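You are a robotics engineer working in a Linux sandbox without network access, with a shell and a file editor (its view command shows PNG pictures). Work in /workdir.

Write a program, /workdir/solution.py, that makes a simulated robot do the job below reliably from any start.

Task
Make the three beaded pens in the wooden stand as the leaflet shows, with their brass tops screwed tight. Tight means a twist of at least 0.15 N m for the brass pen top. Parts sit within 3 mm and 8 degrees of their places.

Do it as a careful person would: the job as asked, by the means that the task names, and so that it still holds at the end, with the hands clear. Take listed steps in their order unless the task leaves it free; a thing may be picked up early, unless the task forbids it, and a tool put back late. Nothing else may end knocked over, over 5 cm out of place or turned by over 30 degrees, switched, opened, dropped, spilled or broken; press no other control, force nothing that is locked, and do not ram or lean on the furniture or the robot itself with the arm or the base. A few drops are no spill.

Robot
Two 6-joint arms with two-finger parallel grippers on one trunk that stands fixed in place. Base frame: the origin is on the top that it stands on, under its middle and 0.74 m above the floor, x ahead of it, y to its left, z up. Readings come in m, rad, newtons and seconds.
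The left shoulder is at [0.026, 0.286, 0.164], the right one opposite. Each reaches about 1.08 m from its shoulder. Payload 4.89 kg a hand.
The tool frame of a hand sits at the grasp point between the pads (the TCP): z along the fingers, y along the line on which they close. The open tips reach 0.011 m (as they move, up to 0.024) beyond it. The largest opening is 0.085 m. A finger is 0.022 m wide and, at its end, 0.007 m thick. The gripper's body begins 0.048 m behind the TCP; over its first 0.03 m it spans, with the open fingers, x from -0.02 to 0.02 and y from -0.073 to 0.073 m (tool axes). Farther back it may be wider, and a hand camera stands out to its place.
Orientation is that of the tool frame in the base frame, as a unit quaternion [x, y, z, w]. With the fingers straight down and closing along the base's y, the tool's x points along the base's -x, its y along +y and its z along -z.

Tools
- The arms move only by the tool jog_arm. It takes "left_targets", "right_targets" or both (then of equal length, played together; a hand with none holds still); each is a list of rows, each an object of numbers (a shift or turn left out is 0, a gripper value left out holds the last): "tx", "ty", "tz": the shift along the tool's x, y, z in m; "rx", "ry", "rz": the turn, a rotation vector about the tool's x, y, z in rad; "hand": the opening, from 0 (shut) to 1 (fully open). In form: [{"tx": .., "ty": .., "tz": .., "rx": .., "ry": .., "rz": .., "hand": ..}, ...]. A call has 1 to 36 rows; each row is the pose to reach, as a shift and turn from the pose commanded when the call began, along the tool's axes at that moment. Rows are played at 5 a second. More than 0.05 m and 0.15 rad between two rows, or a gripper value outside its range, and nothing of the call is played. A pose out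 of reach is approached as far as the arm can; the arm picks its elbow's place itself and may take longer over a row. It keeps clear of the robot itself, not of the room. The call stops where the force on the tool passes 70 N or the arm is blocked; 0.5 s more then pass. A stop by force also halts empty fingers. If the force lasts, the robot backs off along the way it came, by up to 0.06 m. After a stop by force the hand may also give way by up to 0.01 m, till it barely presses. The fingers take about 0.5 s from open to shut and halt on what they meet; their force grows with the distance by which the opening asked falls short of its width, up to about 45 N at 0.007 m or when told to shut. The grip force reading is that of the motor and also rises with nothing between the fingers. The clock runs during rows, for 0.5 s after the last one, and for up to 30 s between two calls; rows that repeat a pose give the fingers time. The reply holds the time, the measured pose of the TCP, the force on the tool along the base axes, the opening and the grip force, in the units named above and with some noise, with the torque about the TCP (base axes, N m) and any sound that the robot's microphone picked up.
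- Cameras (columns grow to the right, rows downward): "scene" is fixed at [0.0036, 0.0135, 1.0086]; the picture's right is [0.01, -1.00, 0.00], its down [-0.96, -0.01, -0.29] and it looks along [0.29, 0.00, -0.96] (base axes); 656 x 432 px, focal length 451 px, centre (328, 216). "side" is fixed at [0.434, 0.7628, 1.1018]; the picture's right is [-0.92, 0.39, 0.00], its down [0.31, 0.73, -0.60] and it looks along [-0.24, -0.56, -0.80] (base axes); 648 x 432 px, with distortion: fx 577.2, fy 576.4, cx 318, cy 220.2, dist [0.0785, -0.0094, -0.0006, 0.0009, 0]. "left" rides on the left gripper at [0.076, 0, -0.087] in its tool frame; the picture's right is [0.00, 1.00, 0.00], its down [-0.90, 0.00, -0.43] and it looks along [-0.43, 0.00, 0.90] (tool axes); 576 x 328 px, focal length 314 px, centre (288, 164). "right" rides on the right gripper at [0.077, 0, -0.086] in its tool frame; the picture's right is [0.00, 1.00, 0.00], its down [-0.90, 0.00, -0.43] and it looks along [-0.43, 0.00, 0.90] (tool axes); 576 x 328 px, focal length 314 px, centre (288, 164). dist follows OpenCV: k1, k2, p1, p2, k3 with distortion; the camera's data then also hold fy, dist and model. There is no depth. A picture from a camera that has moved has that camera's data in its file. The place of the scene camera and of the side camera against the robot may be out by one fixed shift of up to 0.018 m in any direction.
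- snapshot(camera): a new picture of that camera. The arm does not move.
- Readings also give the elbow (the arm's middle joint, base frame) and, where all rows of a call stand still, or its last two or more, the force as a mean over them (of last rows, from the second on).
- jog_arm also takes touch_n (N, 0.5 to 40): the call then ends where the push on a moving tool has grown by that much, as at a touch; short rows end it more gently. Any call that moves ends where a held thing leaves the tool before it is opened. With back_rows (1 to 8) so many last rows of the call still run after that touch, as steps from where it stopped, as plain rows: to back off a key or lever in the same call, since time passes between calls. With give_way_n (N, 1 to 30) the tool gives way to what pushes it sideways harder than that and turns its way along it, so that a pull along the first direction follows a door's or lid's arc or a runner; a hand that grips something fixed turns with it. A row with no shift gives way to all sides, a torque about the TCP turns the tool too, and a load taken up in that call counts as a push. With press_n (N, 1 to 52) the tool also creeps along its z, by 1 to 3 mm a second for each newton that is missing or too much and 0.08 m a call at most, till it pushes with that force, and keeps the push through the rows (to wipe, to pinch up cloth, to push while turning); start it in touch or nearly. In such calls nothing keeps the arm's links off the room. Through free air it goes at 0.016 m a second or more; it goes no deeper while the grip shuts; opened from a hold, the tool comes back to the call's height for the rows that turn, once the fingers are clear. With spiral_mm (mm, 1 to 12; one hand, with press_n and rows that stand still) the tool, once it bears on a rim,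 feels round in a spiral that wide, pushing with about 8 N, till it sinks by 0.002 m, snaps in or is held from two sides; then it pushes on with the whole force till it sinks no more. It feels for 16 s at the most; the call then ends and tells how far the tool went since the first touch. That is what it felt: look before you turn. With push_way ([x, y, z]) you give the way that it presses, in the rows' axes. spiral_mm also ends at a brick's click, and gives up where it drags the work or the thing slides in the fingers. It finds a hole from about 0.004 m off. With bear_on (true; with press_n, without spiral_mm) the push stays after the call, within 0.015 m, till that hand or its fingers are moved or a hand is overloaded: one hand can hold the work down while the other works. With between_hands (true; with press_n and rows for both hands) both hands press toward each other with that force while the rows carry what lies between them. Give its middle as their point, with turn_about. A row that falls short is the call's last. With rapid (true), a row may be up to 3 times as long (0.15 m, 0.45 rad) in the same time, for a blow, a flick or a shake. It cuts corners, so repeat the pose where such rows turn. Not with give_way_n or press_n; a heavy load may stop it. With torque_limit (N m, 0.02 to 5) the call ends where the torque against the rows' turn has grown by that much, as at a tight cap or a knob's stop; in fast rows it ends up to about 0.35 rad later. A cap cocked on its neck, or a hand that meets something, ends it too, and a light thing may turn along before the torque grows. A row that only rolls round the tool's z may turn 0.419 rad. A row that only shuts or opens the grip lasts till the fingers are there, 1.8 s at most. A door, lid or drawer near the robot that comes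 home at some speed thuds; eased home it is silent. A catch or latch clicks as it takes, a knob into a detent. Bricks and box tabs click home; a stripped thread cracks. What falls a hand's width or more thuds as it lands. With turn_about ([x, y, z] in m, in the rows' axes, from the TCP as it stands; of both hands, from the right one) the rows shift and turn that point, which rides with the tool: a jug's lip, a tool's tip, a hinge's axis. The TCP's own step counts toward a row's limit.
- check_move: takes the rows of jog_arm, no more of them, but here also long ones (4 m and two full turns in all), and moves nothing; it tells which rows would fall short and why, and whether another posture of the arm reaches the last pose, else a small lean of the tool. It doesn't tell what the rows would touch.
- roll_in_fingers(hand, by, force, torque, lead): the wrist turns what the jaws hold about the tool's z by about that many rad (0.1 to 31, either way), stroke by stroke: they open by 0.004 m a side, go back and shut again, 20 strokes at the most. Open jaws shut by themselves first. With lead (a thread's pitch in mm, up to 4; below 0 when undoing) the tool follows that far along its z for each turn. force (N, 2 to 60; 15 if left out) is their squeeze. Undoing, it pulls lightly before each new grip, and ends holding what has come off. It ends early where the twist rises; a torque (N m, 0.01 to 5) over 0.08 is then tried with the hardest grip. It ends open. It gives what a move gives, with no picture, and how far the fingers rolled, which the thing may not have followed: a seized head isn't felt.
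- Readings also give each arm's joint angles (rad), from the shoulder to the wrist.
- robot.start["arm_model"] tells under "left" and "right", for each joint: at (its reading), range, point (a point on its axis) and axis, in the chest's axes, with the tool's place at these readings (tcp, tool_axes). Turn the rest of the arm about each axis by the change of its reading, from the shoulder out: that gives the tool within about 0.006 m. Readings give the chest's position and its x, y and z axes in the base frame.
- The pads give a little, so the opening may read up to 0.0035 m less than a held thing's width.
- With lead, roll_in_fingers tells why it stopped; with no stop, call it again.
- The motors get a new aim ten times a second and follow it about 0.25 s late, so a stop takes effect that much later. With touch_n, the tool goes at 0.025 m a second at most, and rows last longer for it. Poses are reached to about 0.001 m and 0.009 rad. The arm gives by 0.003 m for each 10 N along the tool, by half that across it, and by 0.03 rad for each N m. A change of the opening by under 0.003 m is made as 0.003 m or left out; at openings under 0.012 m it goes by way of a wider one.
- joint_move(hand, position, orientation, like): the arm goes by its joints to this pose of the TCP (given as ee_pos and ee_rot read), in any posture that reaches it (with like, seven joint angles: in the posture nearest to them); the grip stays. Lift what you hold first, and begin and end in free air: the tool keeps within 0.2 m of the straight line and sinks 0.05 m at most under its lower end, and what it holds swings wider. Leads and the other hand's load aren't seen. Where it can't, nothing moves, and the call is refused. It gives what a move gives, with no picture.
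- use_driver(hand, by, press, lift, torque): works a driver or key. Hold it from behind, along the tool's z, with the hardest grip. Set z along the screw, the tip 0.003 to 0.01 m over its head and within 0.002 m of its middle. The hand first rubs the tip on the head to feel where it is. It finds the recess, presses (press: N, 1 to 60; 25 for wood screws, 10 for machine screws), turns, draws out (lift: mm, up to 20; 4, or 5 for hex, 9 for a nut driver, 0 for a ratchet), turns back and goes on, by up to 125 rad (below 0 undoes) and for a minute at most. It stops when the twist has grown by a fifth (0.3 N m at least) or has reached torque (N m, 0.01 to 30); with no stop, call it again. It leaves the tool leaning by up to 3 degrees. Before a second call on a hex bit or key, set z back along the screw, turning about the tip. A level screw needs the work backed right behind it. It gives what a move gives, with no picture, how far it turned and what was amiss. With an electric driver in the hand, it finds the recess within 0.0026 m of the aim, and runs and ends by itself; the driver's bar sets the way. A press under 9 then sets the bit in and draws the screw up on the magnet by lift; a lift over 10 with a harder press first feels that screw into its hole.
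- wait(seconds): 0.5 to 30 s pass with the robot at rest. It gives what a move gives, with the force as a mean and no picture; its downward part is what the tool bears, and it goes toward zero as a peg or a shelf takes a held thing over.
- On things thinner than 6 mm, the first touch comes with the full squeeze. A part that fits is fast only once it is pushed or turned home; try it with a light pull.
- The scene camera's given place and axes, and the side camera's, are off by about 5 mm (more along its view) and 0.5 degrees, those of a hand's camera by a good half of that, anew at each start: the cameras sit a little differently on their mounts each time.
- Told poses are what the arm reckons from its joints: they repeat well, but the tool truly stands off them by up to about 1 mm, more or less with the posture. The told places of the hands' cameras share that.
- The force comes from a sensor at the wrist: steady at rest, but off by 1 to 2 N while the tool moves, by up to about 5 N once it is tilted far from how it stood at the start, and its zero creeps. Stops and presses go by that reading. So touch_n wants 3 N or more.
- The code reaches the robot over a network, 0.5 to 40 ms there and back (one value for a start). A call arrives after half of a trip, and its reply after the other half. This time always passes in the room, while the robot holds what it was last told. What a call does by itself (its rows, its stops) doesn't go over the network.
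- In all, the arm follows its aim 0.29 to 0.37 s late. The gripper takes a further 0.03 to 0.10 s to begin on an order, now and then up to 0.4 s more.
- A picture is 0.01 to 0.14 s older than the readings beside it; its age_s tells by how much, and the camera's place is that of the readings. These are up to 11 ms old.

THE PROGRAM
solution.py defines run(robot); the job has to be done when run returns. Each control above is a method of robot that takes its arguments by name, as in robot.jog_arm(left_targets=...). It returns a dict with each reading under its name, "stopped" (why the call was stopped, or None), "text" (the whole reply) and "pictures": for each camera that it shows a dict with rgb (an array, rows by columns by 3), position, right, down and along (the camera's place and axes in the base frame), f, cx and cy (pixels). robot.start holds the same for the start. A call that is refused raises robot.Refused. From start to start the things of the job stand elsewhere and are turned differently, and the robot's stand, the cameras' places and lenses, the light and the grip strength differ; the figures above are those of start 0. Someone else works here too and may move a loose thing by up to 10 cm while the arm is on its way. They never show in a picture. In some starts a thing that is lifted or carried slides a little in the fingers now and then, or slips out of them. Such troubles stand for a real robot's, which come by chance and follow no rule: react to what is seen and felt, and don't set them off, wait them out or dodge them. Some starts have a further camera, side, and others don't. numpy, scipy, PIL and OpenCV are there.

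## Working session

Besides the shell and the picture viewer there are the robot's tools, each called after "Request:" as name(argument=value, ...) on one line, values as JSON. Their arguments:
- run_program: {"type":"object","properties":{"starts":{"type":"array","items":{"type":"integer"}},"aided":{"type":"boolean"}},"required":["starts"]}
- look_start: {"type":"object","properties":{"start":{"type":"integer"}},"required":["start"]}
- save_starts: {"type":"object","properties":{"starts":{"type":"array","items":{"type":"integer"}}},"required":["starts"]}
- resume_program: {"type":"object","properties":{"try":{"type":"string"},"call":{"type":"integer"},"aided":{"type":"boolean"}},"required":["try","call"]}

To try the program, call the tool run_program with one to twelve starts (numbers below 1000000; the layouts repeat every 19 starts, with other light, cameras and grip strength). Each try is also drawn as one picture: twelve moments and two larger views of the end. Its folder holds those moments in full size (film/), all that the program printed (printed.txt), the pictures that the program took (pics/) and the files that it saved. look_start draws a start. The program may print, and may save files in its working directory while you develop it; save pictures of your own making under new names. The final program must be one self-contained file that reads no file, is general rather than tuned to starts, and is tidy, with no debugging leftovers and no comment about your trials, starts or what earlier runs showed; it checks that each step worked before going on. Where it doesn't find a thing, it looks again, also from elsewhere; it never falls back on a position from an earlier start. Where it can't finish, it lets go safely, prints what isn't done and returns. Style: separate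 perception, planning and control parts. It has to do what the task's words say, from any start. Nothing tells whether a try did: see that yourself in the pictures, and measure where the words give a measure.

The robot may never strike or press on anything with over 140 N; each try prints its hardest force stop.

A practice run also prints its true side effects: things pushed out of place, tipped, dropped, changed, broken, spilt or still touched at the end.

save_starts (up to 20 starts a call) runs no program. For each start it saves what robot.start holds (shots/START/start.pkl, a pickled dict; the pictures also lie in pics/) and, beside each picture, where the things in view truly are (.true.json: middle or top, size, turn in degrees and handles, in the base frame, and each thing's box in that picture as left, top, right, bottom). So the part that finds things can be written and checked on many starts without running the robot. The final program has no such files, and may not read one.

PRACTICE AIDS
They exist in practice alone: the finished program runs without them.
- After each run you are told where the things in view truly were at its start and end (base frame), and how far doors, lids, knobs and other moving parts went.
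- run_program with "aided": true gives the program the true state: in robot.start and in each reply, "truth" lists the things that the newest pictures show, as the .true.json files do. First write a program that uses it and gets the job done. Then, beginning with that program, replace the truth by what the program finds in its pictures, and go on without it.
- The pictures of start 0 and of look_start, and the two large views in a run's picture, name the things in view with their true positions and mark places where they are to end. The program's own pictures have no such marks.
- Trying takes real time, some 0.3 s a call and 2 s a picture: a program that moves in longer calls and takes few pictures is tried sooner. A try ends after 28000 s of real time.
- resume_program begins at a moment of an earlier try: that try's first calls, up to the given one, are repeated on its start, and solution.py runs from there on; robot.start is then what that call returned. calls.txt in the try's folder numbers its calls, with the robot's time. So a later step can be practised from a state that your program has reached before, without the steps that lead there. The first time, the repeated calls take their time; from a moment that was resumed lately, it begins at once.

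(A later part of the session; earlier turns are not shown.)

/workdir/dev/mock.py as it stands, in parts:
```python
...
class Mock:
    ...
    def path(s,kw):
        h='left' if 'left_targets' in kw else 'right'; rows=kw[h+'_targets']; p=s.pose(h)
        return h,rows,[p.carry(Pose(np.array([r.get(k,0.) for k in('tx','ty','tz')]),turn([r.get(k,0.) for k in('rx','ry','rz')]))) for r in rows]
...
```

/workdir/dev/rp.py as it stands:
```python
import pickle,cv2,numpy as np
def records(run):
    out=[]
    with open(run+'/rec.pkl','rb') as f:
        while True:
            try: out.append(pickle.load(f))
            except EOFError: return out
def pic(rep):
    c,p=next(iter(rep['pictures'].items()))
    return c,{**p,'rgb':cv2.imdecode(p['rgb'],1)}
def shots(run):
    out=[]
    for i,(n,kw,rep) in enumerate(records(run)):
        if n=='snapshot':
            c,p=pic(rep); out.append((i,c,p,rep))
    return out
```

Request:
run_program(starts=[6,25,44,11,30,49], aided=true)

```text
start 6: the program ran to its end; ended at 429 s after 266 calls; force stops 2, the hardest at 74 N; side effects: none; picture: runs/031_start6/film.png
truly, at the start (base frame, m): wooden pen stand middle [0.337, -0.026, 0.02], turned 55.0 degrees; red round bead middle [0.344, 0.288, 0.021], turned 154.0 degrees; white disc bead middle [0.404, 0.172, 0.018], turned -89.0 degrees; green faceted bead middle [0.457, 0.091, 0.007], turned -135.0 degrees; gold beadable pen middle [0.39, -0.35, 0.075], turned -90.0 degrees; teal faceted bead middle [0.256, 0.179, 0.007], turned -133.0 degrees; blue round bead middle [0.212, 0.255, 0.008], turned 124.0 degrees; orange disc bead middle [0.402, 0.232, 0.018], turned -89.0 degrees; pink beadable pen middle [0.39, -0.23, 0.075], turned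 -90.0 degrees; yellow disc bead middle [0.292, 0.23, 0.018], turned -89.0 degrees; purple faceted bead middle [0.313, 0.362, 0.007], turned 117.0 degrees; pink round bead middle [0.363, 0.197, 0.016], turned -79.0 degrees; blue beadable pen middle [0.39, -0.29, 0.075], turned -90.0 degrees; brass pen top middle [0.371, -0.164, 0.008], turned -145.0 degrees; brass pen top middle [0.358, -0.326, 0.016], turned -74.0 degrees; brass pen top middle [0.326, -0.283, 0.016], turned 152.0 degrees
truly, at the end (base frame, m): wooden pen stand middle [0.337, -0.026, 0.02], turned 55.0 degrees; red round bead middle [0.352, 0.244, 0.017], turned 150.0 degrees; white disc bead middle [0.412, 0.143, 0.018], turned -85.0 degrees; green faceted bead middle [0.457, 0.091, 0.007], turned -135.0 degrees; gold beadable pen middle [0.39, -0.35, 0.075], turned -90.0 degrees; teal faceted bead middle [0.251, 0.18, 0.007], turned -132.0 degrees; blue round bead middle [0.212, 0.255, 0.008], turned 124.0 degrees; orange disc bead middle [0.418, 0.202, 0.018], turned -95.0 degrees; pink beadable pen middle [0.39, -0.23, 0.075], turned -90.0 degrees; yellow disc bead middle [0.308, 0.214, 0.018], turned -103.0 degrees; purple faceted bead middle [0.313, 0.362, 0.007], turned 117.0 degrees; pink round bead middle [0.373, 0.223, 0.016], turned -40.0 degrees; blue beadable pen middle [0.39, -0.29, 0.075], turned -90.0 degrees; brass pen top middle [0.371, -0.164, 0.008], turned -145.0 degrees; brass pen top middle [0.358, -0.326, 0.016], turned -74.0 degrees; brass pen top middle [0.326, -0.283, 0.016], turned 152.0 degrees

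start 25: the program ran to its end; ended at 269 s after 147 calls; force stops 0; side effects: pn bead00 is still touched; picture: runs/031_start25/film.png
truly, at the start (base frame, m): wooden pen stand middle [0.337, -0.026, 0.02], turned 55.0 degrees; red round bead middle [0.344, 0.288, 0.021], turned 154.0 degrees; white disc bead middle [0.404, 0.172, 0.018], turned -89.0 degrees; green faceted bead middle [0.457, 0.091, 0.007], turned -135.0 degrees; gold beadable pen middle [0.39, -0.35, 0.075], turned -90.0 degrees; teal faceted bead middle [0.256, 0.179, 0.007], turned -133.0 degrees; blue round bead middle [0.212, 0.255, 0.008], turned 124.0 degrees; orange disc bead middle [0.402, 0.232, 0.018], turned -89.0 degrees; pink beadable pen middle [0.39, -0.23, 0.075], turned -90.0 degrees; yellow disc bead middle [0.292, 0.23, 0.018], turned -89.0 degrees; purple faceted bead middle [0.313, 0.362, 0.007], turned 117.0 degrees; pink round bead middle [0.363, 0.197, 0.016], turned -79.0 degrees; blue beadable pen middle [0.39, -0.29, 0.075], turned -90.0 degrees; brass pen top middle [0.371, -0.164, 0.008], turned -145.0 degrees; brass pen top middle [0.358, -0.326, 0.016], turned -74.0 degrees; brass pen top middle [0.326, -0.283, 0.016], turned 152.0 degrees
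truly, at the end (base frame, m): wooden pen stand middle [0.337, -0.026, 0.02], turned 55.0 degrees; red round bead middle [0.295, 0.258, 0.056], turned 129.0 degrees; white disc bead middle [0.405, 0.173, 0.018], turned -88.0 degrees; green faceted bead middle [0.457, 0.091, 0.007], turned -135.0 degrees; gold beadable pen middle [0.39, -0.35, 0.075], turned -90.0 degrees; teal faceted bead middle [0.256, 0.179, 0.007], turned -133.0 degrees; blue round bead middle [0.212, 0.255, 0.008], turned 124.0 degrees; orange disc bead middle [0.403, 0.233, 0.018], turned -88.0 degrees; pink beadable pen middle [0.39, -0.23, 0.075], turned -90.0 degrees; yellow disc bead middle [0.293, 0.23, 0.018], turned -88.0 degrees; purple faceted bead middle [0.313, 0.362, 0.007], turned 117.0 degrees; pink round bead middle [0.364, 0.199, 0.016], turned -78.0 degrees; blue beadable pen middle [0.39, -0.29, 0.075], turned -90.0 degrees; brass pen top middle [0.371, -0.164, 0.008], turned -145.0 degrees; brass pen top middle [0.358, -0.326, 0.016], turned -74.0 degrees; brass pen top middle [0.326, -0.283, 0.016], turned 152.0 degrees

start 44: the program ran to its end; ended at 356 s after 194 calls; force stops 0; side effects: pn board a is still touched; pn bead00 is still touched; picture: runs/031_start44/film.png
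truly, at the start (base frame, m): wooden pen stand middle [0.337, -0.026, 0.02], turned 55.0 degrees; red round bead middle [0.344, 0.288, 0.021], turned 154.0 degrees; white disc bead middle [0.404, 0.172, 0.018], turned -89.0 degrees; green faceted bead middle [0.457, 0.091, 0.007], turned -135.0 degrees; gold beadable pen middle [0.39, -0.35, 0.075], turned -90.0 degrees; teal faceted bead middle [0.256, 0.179, 0.007], turned -133.0 degrees; blue round bead middle [0.212, 0.255, 0.008], turned 124.0 degrees; orange disc bead middle [0.402, 0.232, 0.018], turned -89.0 degrees; pink beadable pen middle [0.39, -0.23, 0.075], turned -90.0 degrees; yellow disc bead middle [0.292, 0.23, 0.018], turned -89.0 degrees; purple faceted bead middle [0.313, 0.362, 0.007], turned 117.0 degrees; pink round bead middle [0.363, 0.197, 0.016], turned -79.0 degrees; blue beadable pen middle [0.39, -0.29, 0.075], turned -90.0 degrees; brass pen top middle [0.371, -0.164, 0.008], turned -145.0 degrees; brass pen top middle [0.358, -0.326, 0.016], turned -74.0 degrees; brass pen top middle [0.326, -0.283, 0.016], turned 152.0 degrees
truly, at the end (base frame, m): wooden pen stand middle [0.337, -0.026, 0.02], turned 55.0 degrees; red round bead middle [0.348, 0.338, 0.017], turned 50.0 degrees; white disc bead middle [0.417, 0.204, 0.018], turned -75.0 degrees; green faceted bead middle [0.457, 0.091, 0.007], turned -135.0 degrees; gold beadable pen middle [0.39, -0.35, 0.075], turned -90.0 degrees; teal faceted bead middle [0.256, 0.179, 0.007], turned -133.0 degrees; blue round bead middle [0.212, 0.255, 0.008], turned 124.0 degrees; orange disc bead middle [0.411, 0.264, 0.018], turned -80.0 degrees; pink beadable pen middle [0.39, -0.23, 0.075], turned -90.0 degrees; yellow disc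 bead middle [0.302, 0.255, 0.018], turned -88.0 degrees; purple faceted bead middle [0.313, 0.362, 0.007], turned 117.0 degrees; pink round bead middle [0.369, 0.239, 0.016], turned -65.0 degrees; blue beadable pen middle [0.39, -0.29, 0.075], turned -90.0 degrees; brass pen top middle [0.371, -0.164, 0.008], turned -145.0 degrees; brass pen top middle [0.358, -0.326, 0.016], turned -74.0 degrees; brass pen top middle [0.326, -0.283, 0.016], turned 152.0 degrees

start 11: the program ran to its end; ended at 257 s after 147 calls; force stops 0; side effects: none; picture: runs/031_start11/film.png
truly, at the start (base frame, m): wooden pen stand middle [0.342, -0.093, 0.02], turned 90.0 degrees; red round bead middle [0.343, 0.19, 0.016], turned 87.0 degrees; white disc bead middle [0.405, 0.12, 0.018], turned -90.0 degrees; green faceted bead middle [0.273, 0.308, 0.007], turned 168.0 degrees; gold beadable pen middle [0.39, -0.4, 0.075], turned -90.0 degrees; teal faceted bead middle [0.493, 0.274, 0.007], turned 53.0 degrees; blue round bead middle [0.298, 0.239, 0.021], turned -128.0 degrees; orange disc bead middle [0.405, 0.18, 0.018], turned -90.0 degrees; pink beadable pen middle [0.39, -0.28, 0.075], turned -90.0 degrees; yellow disc bead middle [0.295, 0.18, 0.018], turned -90.0 degrees; purple faceted bead middle [0.275, 0.055, 0.007], turned 108.0 degrees; pink round bead middle [0.353, 0.147, 0.016], turned -96.0 degrees; blue beadable pen middle [0.39, -0.34, 0.075], turned -90.0 degrees; brass pen top middle [0.232, -0.375, 0.008], turned 85.0 degrees; brass pen top middle [0.307, -0.284, 0.022], turned 65.0 degrees; brass pen top middle [0.335, -0.34, 0.016], turned 13.0 degrees
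truly, at the end (base frame, m): wooden pen stand middle [0.342, -0.093, 0.02], turned 90.0 degrees; red round bead middle [0.344, 0.191, 0.016], turned 87.0 degrees; white disc bead middle [0.405, 0.12, 0.018], turned -90.0 degrees; green faceted bead middle [0.273, 0.308, 0.007], turned 168.0 degrees; gold beadable pen middle [0.39, -0.4, 0.075], turned -90.0 degrees; teal faceted bead middle [0.493, 0.274, 0.007], turned 53.0 degrees; blue round bead middle [0.262, 0.239, 0.009], turned -145.0 degrees; orange disc bead middle [0.406, 0.18, 0.018], turned -90.0 degrees; pink beadable pen middle [0.39, -0.28, 0.075], turned -90.0 degrees; yellow disc bead middle [0.296, 0.181, 0.018], turned -90.0 degrees; purple faceted bead middle [0.275, 0.055, 0.007], turned 108.0 degrees; pink round bead middle [0.3, 0.142, 0.016], turned -97.0 degrees; blue beadable pen middle [0.39, -0.34, 0.075], turned -90.0 degrees; brass pen top middle [0.232, -0.375, 0.008], turned 85.0 degrees; brass pen top middle [0.307, -0.284, 0.022], turned 65.0 degrees; brass pen top middle [0.335, -0.34, 0.016], turned 13.0 degrees

start 30: the program ran to its end; ended at 491 s after 292 calls; force stops 0; side effects: none; picture: runs/031_start30/film.png
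truly, at the start (base frame, m): wooden pen stand middle [0.342, -0.093, 0.02], turned 90.0 degrees; red round bead middle [0.343, 0.19, 0.016], turned 87.0 degrees; white disc bead middle [0.405, 0.12, 0.018], turned -90.0 degrees; green faceted bead middle [0.273, 0.308, 0.007], turned 168.0 degrees; gold beadable pen middle [0.39, -0.4, 0.075], turned -90.0 degrees; teal faceted bead middle [0.493, 0.274, 0.007], turned 53.0 degrees; blue round bead middle [0.298, 0.239, 0.021], turned -128.0 degrees; orange disc bead middle [0.405, 0.18, 0.018], turned -90.0 degrees; pink beadable pen middle [0.39, -0.28, 0.075], turned -90.0 degrees; yellow disc bead middle [0.295, 0.18, 0.018], turned -90.0 degrees; purple faceted bead middle [0.275, 0.055, 0.007], turned 108.0 degrees; pink round bead middle [0.353, 0.147, 0.016], turned -96.0 degrees; blue beadable pen middle [0.39, -0.34, 0.075], turned -90.0 degrees; brass pen top middle [0.232, -0.375, 0.008], turned 85.0 degrees; brass pen top middle [0.307, -0.284, 0.022], turned 65.0 degrees; brass pen top middle [0.335, -0.34, 0.016], turned 13.0 degrees
truly, at the end (base frame, m): wooden pen stand middle [0.342, -0.093, 0.02], turned 90.0 degrees; red round bead middle [0.343, 0.191, 0.016], turned 86.0 degrees; white disc bead middle [0.405, 0.12, 0.018], turned -91.0 degrees; green faceted bead middle [0.273, 0.308, 0.007], turned 168.0 degrees; gold beadable pen middle [0.39, -0.4, 0.075], turned -90.0 degrees; teal faceted bead middle [0.493, 0.274, 0.007], turned 53.0 degrees; blue round bead middle [0.294, 0.241, 0.026], turned -101.0 degrees; orange disc bead middle [0.405, 0.18, 0.018], turned -91.0 degrees; pink beadable pen middle [0.39, -0.28, 0.075], turned -90.0 degrees; yellow disc bead middle [0.295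, 0.181, 0.018], turned -91.0 degrees; purple faceted bead middle [0.275, 0.055, 0.007], turned 108.0 degrees; pink round bead middle [0.351, 0.149, 0.016], turned -98.0 degrees; blue beadable pen middle [0.39, -0.34, 0.075], turned -90.0 degrees; brass pen top middle [0.232, -0.375, 0.008], turned 85.0 degrees; brass pen top middle [0.307, -0.284, 0.022], turned 65.0 degrees; brass pen top middle [0.335, -0.34, 0.016], turned 13.0 degrees

start 49: the program ran to its end; ended at 275 s after 155 calls; force stops 0; side effects: pn bead11 is still touched; picture: runs/031_start49/film.png
truly, at the start (base frame, m): wooden pen stand middle [0.342, -0.093, 0.02], turned 90.0 degrees; red round bead middle [0.343, 0.19, 0.016], turned 87.0 degrees; white disc bead middle [0.405, 0.12, 0.018], turned -90.0 degrees; green faceted bead middle [0.273, 0.308, 0.007], turned 168.0 degrees; gold beadable pen middle [0.39, -0.4, 0.075], turned -90.0 degrees; teal faceted bead middle [0.493, 0.274, 0.007], turned 53.0 degrees; blue round bead middle [0.298, 0.239, 0.021], turned -128.0 degrees; orange disc bead middle [0.405, 0.18, 0.018], turned -90.0 degrees; pink beadable pen middle [0.39, -0.28, 0.075], turned -90.0 degrees; yellow disc bead middle [0.295, 0.18, 0.018], turned -90.0 degrees; purple faceted bead middle [0.275, 0.055, 0.007], turned 108.0 degrees; pink round bead middle [0.353, 0.147, 0.016], turned -96.0 degrees; blue beadable pen middle [0.39, -0.34, 0.075], turned -90.0 degrees; brass pen top middle [0.232, -0.375, 0.008], turned 85.0 degrees; brass pen top middle [0.307, -0.284, 0.022], turned 65.0 degrees; brass pen top middle [0.335, -0.34, 0.016], turned 13.0 degrees
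truly, at the end (base frame, m): wooden pen stand middle [0.342, -0.093, 0.02], turned 90.0 degrees; red round bead middle [0.344, 0.19, 0.016], turned 87.0 degrees; white disc bead middle [0.406, 0.12, 0.018], turned -90.0 degrees; green faceted bead middle [0.273, 0.308, 0.007], turned 168.0 degrees; gold beadable pen middle [0.39, -0.4, 0.075], turned -90.0 degrees; teal faceted bead middle [0.493, 0.274, 0.007], turned 53.0 degrees; blue round bead middle [0.361, 0.379, 0.048], turned 108.0 degrees; orange disc bead middle [0.406, 0.18, 0.018], turned -90.0 degrees; pink beadable pen middle [0.39, -0.28, 0.075], turned -90.0 degrees; yellow disc bead middle [0.296, 0.18, 0.018], turned -90.0 degrees; purple faceted bead middle [0.275, 0.055, 0.007], turned 108.0 degrees; pink round bead middle [0.354, 0.147, 0.016], turned -96.0 degrees; blue beadable pen middle [0.39, -0.34, 0.075], turned -90.0 degrees; brass pen top middle [0.232, -0.375, 0.008], turned 85.0 degrees; brass pen top middle [0.307, -0.284, 0.022], turned 65.0 degrees; brass pen top middle [0.335, -0.34, 0.016], turned 13.0 degrees
```

```bash
cd /workdir; for d in runs/031*; do echo == $d; grep -E "VARIANT|pull[0-9]|STOP|CAME|STUCK|GAVE|FETCH|seems|TROUBLE|set_down|Error" $d/log.txt | cut -c1-125 | head -44; done
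```

```text
== runs/031_start11
  #31 t65 seems_stuck True blue round bead mouth off 3.3 z 21.4 tilt 6
VARIANT F blue round bead pitch 0.00
  pull0 dz 11.6 F [-1.4, 4.4, -6.0] op 17.3 z 25 tilt 30 it [0.9 -0.7 20.5]
  pull1 dz 8.7 F [3.1, 6.8, -12.2] op 17.3 z 26 tilt 40 it [1.5 0.6 16.6]
  pull2 dz 8.9 F [3.1, 2.9, -11.5] op 17.5 z 26 tilt 47 it [4.1 0.1 16.8]
  pull3 dz 8.2 F [-0.4, 1.6, -14.1] op 17.5 z 26 tilt 52 it [4.0 0.2 16.1]
  pull4 dz 9.0 F [-2.2, 1.0, -15.0] op 17.5 z 27 tilt 51 it [3.2 -0.1 15.9]
GAVE UP the fingers missed the blue round bead
  #80 t132 jog STOP stopped in row 4 (left hand): the held thing left the tool; the commanded pose is now the measured one | 
  #106 t167 survey spyfail TypeError("<lambda>() got an unexpected keyword argument 'wide'")
  #114 t196 take TROUBLE no hand can take the blue round bead
GAVE UP no hand can take the blue round bead
  #139 t226 survey spyfail TypeError("<lambda>() got an unexpected keyword argument 'wide'")
  #147 t257 take TROUBLE no hand can take the blue round bead
GAVE UP no hand can take the blue round bead
== runs/031_start25
  #33 t69 seems_stuck True red round bead mouth off 3.9 z 21.3 tilt 4
VARIANT S red round bead pitch 0.25
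  pull0 dz 18.6 F [-7.1, 3.1, 29.9] op 0.0 z 22 tilt 11 it [4.9 0.2 32.7]
  pull1 dz 8.4 F [2.3, -5.1, -11.9] op 17.5 z 24 tilt 26 it [6.9 -0.1 19.6]
  pull2 dz 11.0 F [-3.8, 0.0, -10.1] op 17.9 z 25 tilt 28 it [6.4 0.2 21.4]
  pull3 dz 8.4 F [2.0, -2.7, -14.8] op 17.5 z 27 tilt 27 it [5.0 0.0 17.0]
GAVE UP the fingers missed the red round bead
  #75 t140 jog STOP stopped in row 4 (left hand): the held thing left the tool; the commanded pose is now the measured one | 
  #101 t176 survey spyfail TypeError("<lambda>() got an unexpected keyword argument 'wide'")
GAVE UP the red round bead was not found
  #133 t229 survey spyfail TypeError("<lambda>() got an unexpected keyword argument 'wide'")
FETCHED left
== runs/031_start30
  #31 t65 seems_stuck True blue round bead mouth off 3.2 z 21.3 tilt 5
VARIANT S blue round bead pitch 0.00
  pull0 dz 11.0 F [-1.8, -2.6, -8.2] op 18.0 z 24 tilt 27 it [2.7 0.4 20.9]
  pull1 dz 11.5 F [-0.6, 0.8, -7.2] op 17.5 z 25 tilt 20 it [1.5 -0.3 20.4]
  pull2 dz 11.5 F [2.2, 6.9, -5.4] op 17.5 z 24 tilt 23 it [1.4 0.0 21.4]
  pull3 dz 11.5 F [4.2, 5.7, -6.7] op 18.0 z 25 tilt 31 it [2.3 0.1 20.4]
  pull4 dz 11.4 F [4.0, 6.4, -6.0] op 18.0 z 25 tilt 41 it [4.1 0.4 20.3]
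  pull5 dz 9.5 F [4.1, 2.8, -12.2] op 17.5 z 25 tilt 45 it [4.3 0.3 18.4]
  pull6 dz 11.2 F [0.5, 1.2, -6.5] op 17.5 z 26 tilt 44 it [4.8 -0.5 19.1]
  pull7 dz 11.9 F [-2.5, 2.4, 1.2] op 18.0 z 26 tilt 44 it [4.8 -0.6 19.8]
STILL STUCK
GAVE UP the blue round bead does not come off its peg
  #126 t205 survey spyfail TypeError("<lambda>() got an unexpected keyword argument 'wide'")
  #134 t237 seems_stuck True blue round bead mouth off 2.8 z 25.4 tilt 55
VARIANT S blue round bead pitch 0.00
  pull0 dz 21.9 F [-3.4, 1.7, 26.2] op 0.0 z 23 tilt 66 it [4.8 0.3 32.9]
  pull1 dz 11.6 F [-0.5, 1.0, -0.9] op 17.3 z 22 tilt 80 it [4.3 -0.0 23.6]
  pull2 dz 20.0 F [-3.1, -2.3, 21.7] op 0.0 z 21 tilt 88 it [5.3 -0.4 33.0]
  pull3 dz 12.0 F [-0.5, 2.0, -1.8] op 17.3 z 22 tilt 81 it [2.2 -0.1 24.0]
  pull4 dz 20.2 F [-4.9, -9.0, 21.5] op 0.0 z 21 tilt 84 it [4.2 1.9 33.2]
  pull5 dz 20.0 F [-1.6, -2.5, 21.8] op 0.0 z 21 tilt 88 it [4.2 -0.4 33.0]
  pull6 dz 12.0 F [-1.3, 2.4, -0.3] op 17.3 z 22 tilt 81 it [1.9 -0.2 24.0]
  pull7 dz 11.6 F [-1.8, 1.8, -2.0] op 17.3 z 22 tilt 82 it [3.3 -0.4 23.6]
STILL STUCK
GAVE UP the blue round bead does not come off its peg
  #230 t376 survey spyfail TypeError("<lambda>() got an unexpected keyword argument 'wide'")
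  #238 t404 seems_stuck True blue round bead mouth off 3.0 z 21.7 tilt 83
VARIANT S blue round bead pitch 0.25
  #251 t432 jog STOP stopped in row 13 (right hand): the held thing left the tool; the commanded pose is now the measured one
  STOP stopped in row 13 (right hand): the held thing left the tool; the commanded pose is now the measured
  pull0 dz 18.5 F [1.1, -1.3, -0.2] op 0.0 z 22 tilt 92 it [3.5 -0.7 33.0]
  #258 t442 jog STOP stopped in row 13 (right hand): the held thing left the tool; the commanded pose is now the measured one
  STOP stopped in row 13 (right hand): the held thing left the tool; the commanded pose is now the measured
  pull1 dz 18.9 F [1.3, -0.9, -0.3] op 0.0 z 22 tilt 88 it [2.5 -2.2 33.6]
  pull2 dz 9.2 F [2.7, -5.1, -9.8] op 16.8 z 22 tilt 94 it [3.1 -0.1 23.5]
  pull3 dz 9.8 F [0.5, -6.6, -6.6] op 17.3 z 23 tilt 96 it [2.3 -0.3 23.3]
  pull4 dz 10.6 F [2.2, -6.6, -9.0] op 17.3 z 23 tilt 95 it [2.8 -0.2 24.0]
  pull5 dz 7.2 F [4.4, -3.8, -10.3] op 17.3 z 24 tilt 101 it [1.8 -0.4 19.7]
STILL STUCK
GAVE UP the blue round bead does not come off its peg
== runs/031_start44
  #31 t65 seems_stuck True red round bead mouth off 3.6 z 21.4 tilt 7
VARIANT T red round bead pitch 0.25
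  #46 t100 jog STOP stopped in row 13 (left hand): the held thing left the tool; the commanded pose is now the measured one |
  STOP stopped in row 13 (left hand): the held thing left the tool; the commanded pose is now the measured 
  pull0 dz 18.8 F [0.8, 0.4, -0.2] op 0.0 z 21 tilt 2 it [6.5 -0.4 33.4]
  pull1 dz 12.4 F [-4.1, 3.5, -1.8] op 17.0 z 23 tilt 9 it [12.5 -0.2 23.2]
  #60 t116 jog STOP stopped in row 7 (left hand): the held thing left the tool; the commanded pose is now the measured one | 
  STOP stopped in row 7 (left hand): the held thing left the tool; the commanded pose is now the measured o
  pull2 dz 7.4 F [1.0, 0.2, -0.1] op 0.0 z 24 tilt 34 it [19.5 -3.9 15.3]
  #64 t119 jog TROUBLE the left arm refused a move: row 1 steps farther than a row can; nothing moved
GAVE UP the left arm refused a move: row 1 steps farther than a row can; nothing moved
  #91 t157 survey spyfail TypeError("<lambda>() got an unexpected keyword argument 'wide'")
  #99 t187 seems_stuck True red round bead mouth off 3.8 z 21.9 tilt 25
VARIANT T red round bead pitch 0.25
  pull0 dz 10.2 F [-0.4, 3.5, -9.6] op 17.0 z 23 tilt 4 it [5.1 0.1 23.2]
  pull1 dz 10.0 F [-1.8, 0.2, -8.5] op 17.0 z 24 tilt 4 it [8.8 0.0 21.0]
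  pull2 dz 9.3 F [0.0, 3.3, -11.5] op 17.0 z 25 tilt 9 it [12.6 -0.1 18.3]
  #135 t249 jog STOP stopped in row 6 (left hand): the held thing left the tool; the commanded pose is now the measured one |
  STOP stopped in row 6 (left hand): the held thing left the tool; the commanded pose is now the measured o
  pull3 dz 6.3 F [0.0, 0.1, 0.7] op 0.0 z 25 tilt 43 it [19.9 -3.8 13.4]
  #139 t251 jog TROUBLE the left arm refused a move: row 1 steps farther than a row can; nothing moved
GAVE UP the left arm refused a move: row 1 steps farther than a row can; nothing moved
  #166 t288 survey spyfail TypeError("<lambda>() got an unexpected keyword argument 'wide'")
  #174 t316 seems_stuck True red round bead mouth off 3.6 z 25.8 tilt 48
VARIANT T red round bead pitch 0.25
  pull0 dz 8.9 F [-1.5, 3.6, -15.4] op 17.0 z 27 tilt 34 it [2.0 0.6 18.2]
GAVE UP the fingers missed the red round bead
== runs/031_start49
  #31 t66 seems_stuck True blue round bead mouth off 3.5 z 21.3 tilt 5
VARIANT T blue round bead pitch 0.00
  pull0 dz 13.8 F [-1.8, -1.6, 0.4] op 17.3 z 24 tilt 25 it [-0.6 0.7 23.7]
  pull1 dz 12.5 F [-0.3, 2.6, -2.9] op 17.3 z 25 tilt 35 it [1.2 0.2 21.4]
  pull2 dz 12.1 F [-0.1, 4.5, -2.6] op 17.3 z 25 tilt 40 it [1.2 0.1 21.0]
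  pull3 dz 12.2 F [0.1, 4.0, -3.3] op 17.3 z 25 tilt 43 it [0.3 0.1 21.1]
  pull4 dz 9.8 F [2.6, 3.7, -11.2] op 17.3 z 25 tilt 49 it [2.0 0.3 18.7]
  pull5 dz 9.2 F [1.6, 1.6, -12.7] op 17.3 z 26 tilt 58 it [2.8 0.3 17.1]
  pull6 dz 7.5 F [3.8, -1.3, -16.8] op 17.3 z 26 tilt 61 it [2.7 -0.3 15.4]
STILL STUCK
GAVE UP the blue round bead does not come off its peg
  #119 t197 survey spyfail TypeError("<lambda>() got an unexpected keyword argument 'wide'")
  #140 t255 set_down 
FETCHED left
== runs/031_start6
  #33 t68 seems_stuck True red round bead mouth off 4.4 z 21.4 tilt 6
VARIANT F red round bead pitch 0.25
  pull0 dz 17.4 F [-0.6, 0.5, 0.4] op 0.0 z 21 tilt 3 it [4.3 -0.2 32.5]
  pull1 dz 11.0 F [0.9, -0.5, -8.6] op 17.3 z 28 tilt 4 it [1.9 -0.1 19.3]
  pull2 dz 10.7 F [0.5, 1.1, -8.8] op 17.3 z 29 tilt 3 it [2.0 0.4 18.0]
  pull3 dz 10.8 F [-1.2, 1.1, -7.2] op 17.3 z 27 tilt 2 it [2.6 -0.1 19.9]
  pull4 dz 10.2 F [1.7, 1.9, -8.7] op 17.3 z 28 tilt 2 it [2.0 0.1 18.5]
  pull5 dz 10.4 F [2.3, 1.2, -8.4] op 17.3 z 28 tilt 2 it [2.2 0.0 18.6]
  pull6 dz 17.5 F [-0.5, 2.0, 9.9] op 0.0 z 22 tilt 4 it [2.5 0.9 32.1]
  pull7 dz 11.2 F [-0.5, 0.2, 0.3] op 0.0 z 21 tilt 13 it [-9.1 10.3 29.7]
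STILL STUCK
GAVE UP the red round bead does not come off its peg
  #128 t194 survey spyfail TypeError("<lambda>() got an unexpected keyword argument 'wide'")
  #136 t225 seems_stuck True red round bead mouth off 5.5 z 21.7 tilt 12
VARIANT F red round bead pitch 0.00
  pull0 dz 13.7 F [-1.2, 1.3, 0.2] op 17.3 z 25 tilt 27 it [3.8 0.0 22.3]
  pull1 dz 13.0 F [-0.7, 0.4, -0.1] op 17.3 z 24 tilt 25 it [4.9 -0.5 22.6]
CAME
  #161 t268 jog TROUBLE the red round bead slipped out of the left hand
GAVE UP the red round bead slipped out of the left hand
  #188 t304 survey spyfail TypeError("<lambda>() got an unexpected keyword argument 'wide'")
  #196 t336 seems_stuck True red round bead mouth off 7.1 z 21.9 tilt 24
VARIANT F red round bead pitch 0.00
  pull0 dz 12.8 F [0.9, -1.2, -1.9] op 17.3 z 23 tilt 26 it [0.3 0.2 23.3]
  pull1 dz 12.4 F [0.0, 0.7, -1.9] op 17.3 z 23 tilt 29 it [-0.3 -0.0 22.9]
  pull2 dz 12.5 F [-3.5, 3.0, 0.2] op 17.3 z 23 tilt 30 it [0.3 -0.1 23.0]
  pull3 dz 13.3 F [-2.3, 2.1, 0.7] op 17.3 z 24 tilt 34 it [-0.4 -0.2 22.8]
  pull4 dz 11.9 F [-4.6, 4.2, 1.6] op 17.3 z 24 tilt 39 it [0.1 -0.4 21.4]
  pull5 dz 9.5 F [2.4, 3.9, -14.7] op 17.3 z 25 tilt 48 it [1.4 -0.1 18.0]
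  pull6 dz 9.9 F [-1.7, 5.9, -10.5] op 17.3 z 26 tilt 54 it [1.5 -0.2 17.4]
  pull7 dz 8.7 F [-2.1, 6.0, -15.0] op 16.8 z 28 tilt 57 it [2.6 0.2 14.2]
STILL STUCK
GAVE UP the red round bead does not come off its peg
```

```bash
cd /workdir; cat dev/rec.py | head -40; cat dev/C; grep -E "grip dz" runs/031_start11/log.txt runs/031_start49/log.txt | cut -c14-120 | head -12
```

```text
# ---- dev recorder ----
import pickle as _pk, time as _tm, traceback as _tb
_L=open('log.txt','w')
def log(*a):
    print(*a,file=_L); _L.flush()
class _Rec:
    def __init__(s,r):
        s._r=r; s.Refused=r.Refused; s.start=dict(r.start); s.f=open('rec.pkl','wb'); s.n=0; s.truth=None
        s._save('start',{},s.start)
    def _save(s,name,kw,rep):
        d=dict(rep)
        if d.get('truth'): s.truth=d['truth']
        s.t=d.get('time',getattr(s,'t',0))
        d['pictures']={c:{**p,'rgb':cv2.imencode('.png',p['rgb'])[1]} for c,p in rep.get('pictures',{}).items() if name!='start'}
        _pk.dump((name,kw,d),s.f); s.f.flush()
    def __getattr__(s,name):
        fn=getattr(s._r,name)
        def call(**kw):
            s.n+=1
            try: rep=fn(**kw)
            except s.Refused as e:
                _pk.dump((name,kw,str(e)),s.f); log('REFUSED',name,e); raise
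            s._save(name,kw,rep); return rep
        return call
#!/usr/bin/env python3
import sys,glob,re; sys.path.insert(0,'/workdir/dev')
from rp import *
r=records(glob.glob('/workdir/runs/'+sys.argv[1])[0]); a,b=map(int,sys.argv[2:4])
for i in range(a,min(b+1,len(r))):
    n,kw,rep=r[i]
    k={x:(y if 'targets' not in x else '%d rows last %s'%(len(y),{p:round(q,4) for p,q in y[-1].items() if abs(q)>5e-5})) for x,y in kw.items()}
    print('#%d'%i,n,k)
    if isinstance(rep,str): print('   REFUSED',rep); continue
    h='left' if 'left_targets' in kw else 'right'
    if n=='jog_arm': print('   t',rep['time'],rep[h+'_ee_pos'],'F',rep[h+'_contact_force'],'T',rep[h+'_torque'],'o',rep[h+'_opening'])
    if n!='snapshot':
        t=[l for l in rep['text'].split('\n') if not re.match(r'(time|left_|right_|chest |\w+ joints allow)',l) and l.strip()]
        if t: print('   ',' | '.join(t)[:420])
t11/log.txt:  grip dz -0.3 F [-1.7, -1.3, -0.2] op 17.3 z 25 tilt 31 it [1.3 0.3 8.6]
t11/log.txt:  grip dz 1.5 F [2.8, 7.9, -0.1] op 17.5 z 25 tilt 36 it [2.3 0.4 10.4]
t11/log.txt:  grip dz 4.0 F [1.3, 4.8, 0.2] op 17.5 z 25 tilt 46 it [5.0 0.1 12.9]
t11/log.txt:  grip dz 3.7 F [0.9, 2.1, -0.1] op 17.5 z 25 tilt 52 it [5.4 -0.0 12.6]
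t11/log.txt:  grip dz 3.8 F [-0.4, -1.6, 0.2] op 17.5 z 26 tilt 50 it [4.8 0.2 11.7]
t49/log.txt:  grip dz -0.2 F [-1.5, -0.9, -0.2] op 17.7 z 24 tilt 19 it [-0.4 0.1 9.7]
t49/log.txt:  grip dz 0.2 F [0.7, 3.2, 0.6] op 17.7 z 24 tilt 28 it [0.2 0.3 10.1]
t49/log.txt:  grip dz 0.7 F [-1.1, 1.5, 0.3] op 17.7 z 25 tilt 37 it [0.8 0.1 9.6]
t49/log.txt:  grip dz 0.8 F [-1.3, 0.1, 0.6] op 17.7 z 25 tilt 41 it [1.1 0.1 9.7]
t49/log.txt:  grip dz 0.3 F [-1.2, 3.6, 0.7] op 17.7 z 25 tilt 48 it [2.2 0.7 9.2]
t49/log.txt:  grip dz 3.3 F [0.7, 0.3, 0.1] op 17.7 z 25 tilt 56 it [4.1 0.3 12.2]
t49/log.txt:  grip dz 3.7 F [2.2, -0.5, 0.3] op 17.7 z 26 tilt 57 it [4.3 0.2 11.6]
```

```bash
cd /workdir; cat > tmp/drift.py <<'EOF'
import sys; sys.path.insert(0,'/workdir/dev')
from rp import *
import numpy as np
for run in sys.argv[1:]:
    r=records('/workdir/runs/'+run); last=None; li=0; print(run)
    for i,(n,kw,rep) in enumerate(r):
        if isinstance(rep,str) or not rep.get('truth'): continue
        t=[x for x in rep['truth'] if 'orange disc' in x['name']]
        if not t: continue
        p=np.array(t[0]['centre'])*1000
        if last is not None and np.linalg.norm(p-last)>2.5: print('  %d..%d'%(li,i),(p-last).round(),end=';')
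        last=p; li=i
    print()
EOF
python3 tmp/drift.py 031_start6 031_start44 031_start30; grep -E "bear_down|feel_along" runs/031_start6/log.txt | head -3 | cut -c1-150; grep -E "bear_down" runs/031_start44/log.txt runs/031_start6/log.txt | cut -c1-150
```

```text
031_start6
  48..49 [ 2. -2.  0.];  52..53 [-3.  0.  0.];  54..55 [0. 0. 5.];  57..58 [ 0. -1. -4.];  61..62 [-1.  0.  5.];  64..65 [ 1.  0. -4.];  68..69 [-2.  0.  3.];  71..72 [ 0.  1. -3.];  75..76 [ 0. -1.  4.];  78..79 [-1.  0. -4.];  82..83 [-1. -1.  4.];  85..86 [-1. -1. -4.];  87..88 [3. 1. 2.];  89..90 [-1.  1.  3.];  90..91 [ 3. -3. -5.];  94..95 [-3.  1.  0.];  96..97 [ 2. -5.  0.];  97..98 [  5. -10.   0.];  99..100 [  8. -10.   0.];  243..244 [ 1. -3.  0.];
031_start44
  45..46 [3. 5. 0.];  52..53 [0. 5. 0.];  59..60 [2. 9. 0.];  65..66 [-1. -3.  0.];  113..114 [2. 4. 0.];  120..121 [1. 4. 0.];  127..128 [0. 4. 0.];  134..135 [-1.  8.  0.];  140..141 [ 0. -4.  0.];
031_start30

  #39 t87 feel_along right went 40.3 of 48.0 z 33.3 off [0.2 -0.1] F [-0.4, 1.2, 1.6] stopped in row 17 
  #40 t89 bear_down right F [-5.8, -6.5, 34.7] z 32.9 None
  #44 t97 feel_along left went 34.0 of 34.0 z 36.2 off [0.2 0.2] F [-0.6, 0.0, 0.6] 
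runs/031_start44/log.txt:  #38 t86 bear_down right F [-6.1, -3.9, 36.3] z 32.5 None
runs/031_start44/log.txt:  #106 t208 bear_down right F [-7.1, -6.4, 36.1] z 32.7 None
runs/031_start44/log.txt:  #181 t336 bear_down right F [-6.1, -5.1, 34.6] z 32.7 None
runs/031_start6/log.txt:  #40 t89 bear_down right F [-5.8, -6.5, 34.7] z 32.9 None
runs/031_start6/log.txt:  #143 t245 bear_down right F [-6.9, -3.1, 36.6] z 30.9 None
runs/031_start6/log.txt:  #203 t355 bear_down right F [-4.6, -0.6, 33.9] z 33.0 None
```

```bash
cd /workdir; dev/C 031_start6 94 102 | cut -c1-260; grep -n "def tightness" -A4 src/*.py; grep -n "def resembles" -B3 -A22 src/q_plan.py
```

```text
#94 jog_arm {'left_targets': "7 rows last {'tx': 0.0029, 'ty': -0.0021, 'tz': 0.0169}", 'touch_n': 5.0}
   t 149.5 [0.3433, 0.2912, 0.0336] F [-1.2, -0.1, 3.3] T [0.04, -0.06, 0.02] o 0.028
    stops so far: 2, the hardest at 74 N
#95 jog_arm {'left_targets': '1 rows last {}'}
   t 150.6 [0.3437, 0.2914, 0.0341] F [-1.0, 0.6, 5.5] T [0.1, 0.09, 0.0] o 0.0168
    stops so far: 2, the hardest at 74 N
#96 snapshot {'camera': 'left'}
#97 jog_arm {'left_targets': "3 rows last {'tx': -0.0029, 'ty': 0.0013, 'tz': -0.0148}"}
   t 151.8 [0.3455, 0.2919, 0.0533] F [1.5, 0.2, 4.0] T [0.11, 0.07, -0.08] o 0.0
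    stops so far: 2, the hardest at 74 N
#98 wait {'seconds': 1.0}
    stops so far: 2, the hardest at 74 N
#99 snapshot {'camera': 'left'}
#100 jog_arm {'left_targets': "1 rows last {'hand': 0.3329}"}
   t 154.4 [0.3443, 0.2914, 0.0474] F [-0.3, 0.4, 0.2] T [-0.01, -0.05, 0.0] o 0.028
    stops so far: 2, the hardest at 74 N
#101 jog_arm {'left_targets': "7 rows last {'tx': 0.0034, 'ty': 0.0006, 'tz': 0.0107}", 'touch_n': 5.0}
   t 155.8 [0.3456, 0.2927, 0.0466] F [-0.3, 0.4, 0.4] T [0.0, -0.03, -0.01] o 0.028
    stops so far: 2, the hardest at 74 N | stopped in row 4 (left hand): the force on the tool changed by as much as was asked; the commanded pose now lies on the row's line, as far along as the tool got
#102 jog_arm {'left_targets': "9 rows last {'tx': -0.0084, 'tz': -0.0284}"}
   t 158.2 [0.3447, 0.2904, 0.0762] F [-0.9, 0.3, 0.1] T [-0.02, -0.13, 0.0] o 0.028
    stops so far: 2, the hardest at 74 N
src/q_plan.py:198:def tightness(gap):
src/q_plan.py-199-    """The cost of a small gap within the robot, where the arm may refuse to go."""
src/q_plan.py-200-    return 2 * np.exp((0.018 - np.maximum(gap, 0)) / 0.008)
src/q_plan.py-201-
src/q_plan.py-202-
190-    park: Pose
191-    grasp: Grasp
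192-
193:    def resembles(self, reach):
194-        return (self.hand == reach.hand and length(self.park.p - reach.park.p) < 0.01
195-                and length(turn_between(self.grasp.pose.R, reach.grasp.pose.R)) < 0.29)
196-
197-
198-def tightness(gap):
199-    """The cost of a small gap within the robot, where the arm may refuse to go."""
200-    return 2 * np.exp((0.018 - np.maximum(gap, 0)) / 0.008)
201-
202-
203-def rooms(arms, hand, state, obstacles, places=None):
204-    """For each of some places of the other hand, by default its parks, that place and the room that it leaves."""
205-    return [(place, Room(arms, hand, state, HandState(place, LOOK_OPENING), obstacles))
206-            for place in (parks(arms[other(hand)].side) if places is None else places)]
207-
208-
209-def board_presses(arms, hand, scene, thing):
210-    """Tool poses in which shut fingers hold a board down beside a thing on it, leaning away from that."""
211-    board, found = scene.board_near(thing.pose.p).pose, []
212-    away = HandState(parks(arms[other(hand)].side)[0], LOOK_OPENING)
213-    room = Room(arms, hand, HandState(ORIGIN, 0.0), away, obstacles_of(scene))
214-    for yaw in YAWS:
215-        options = []
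```

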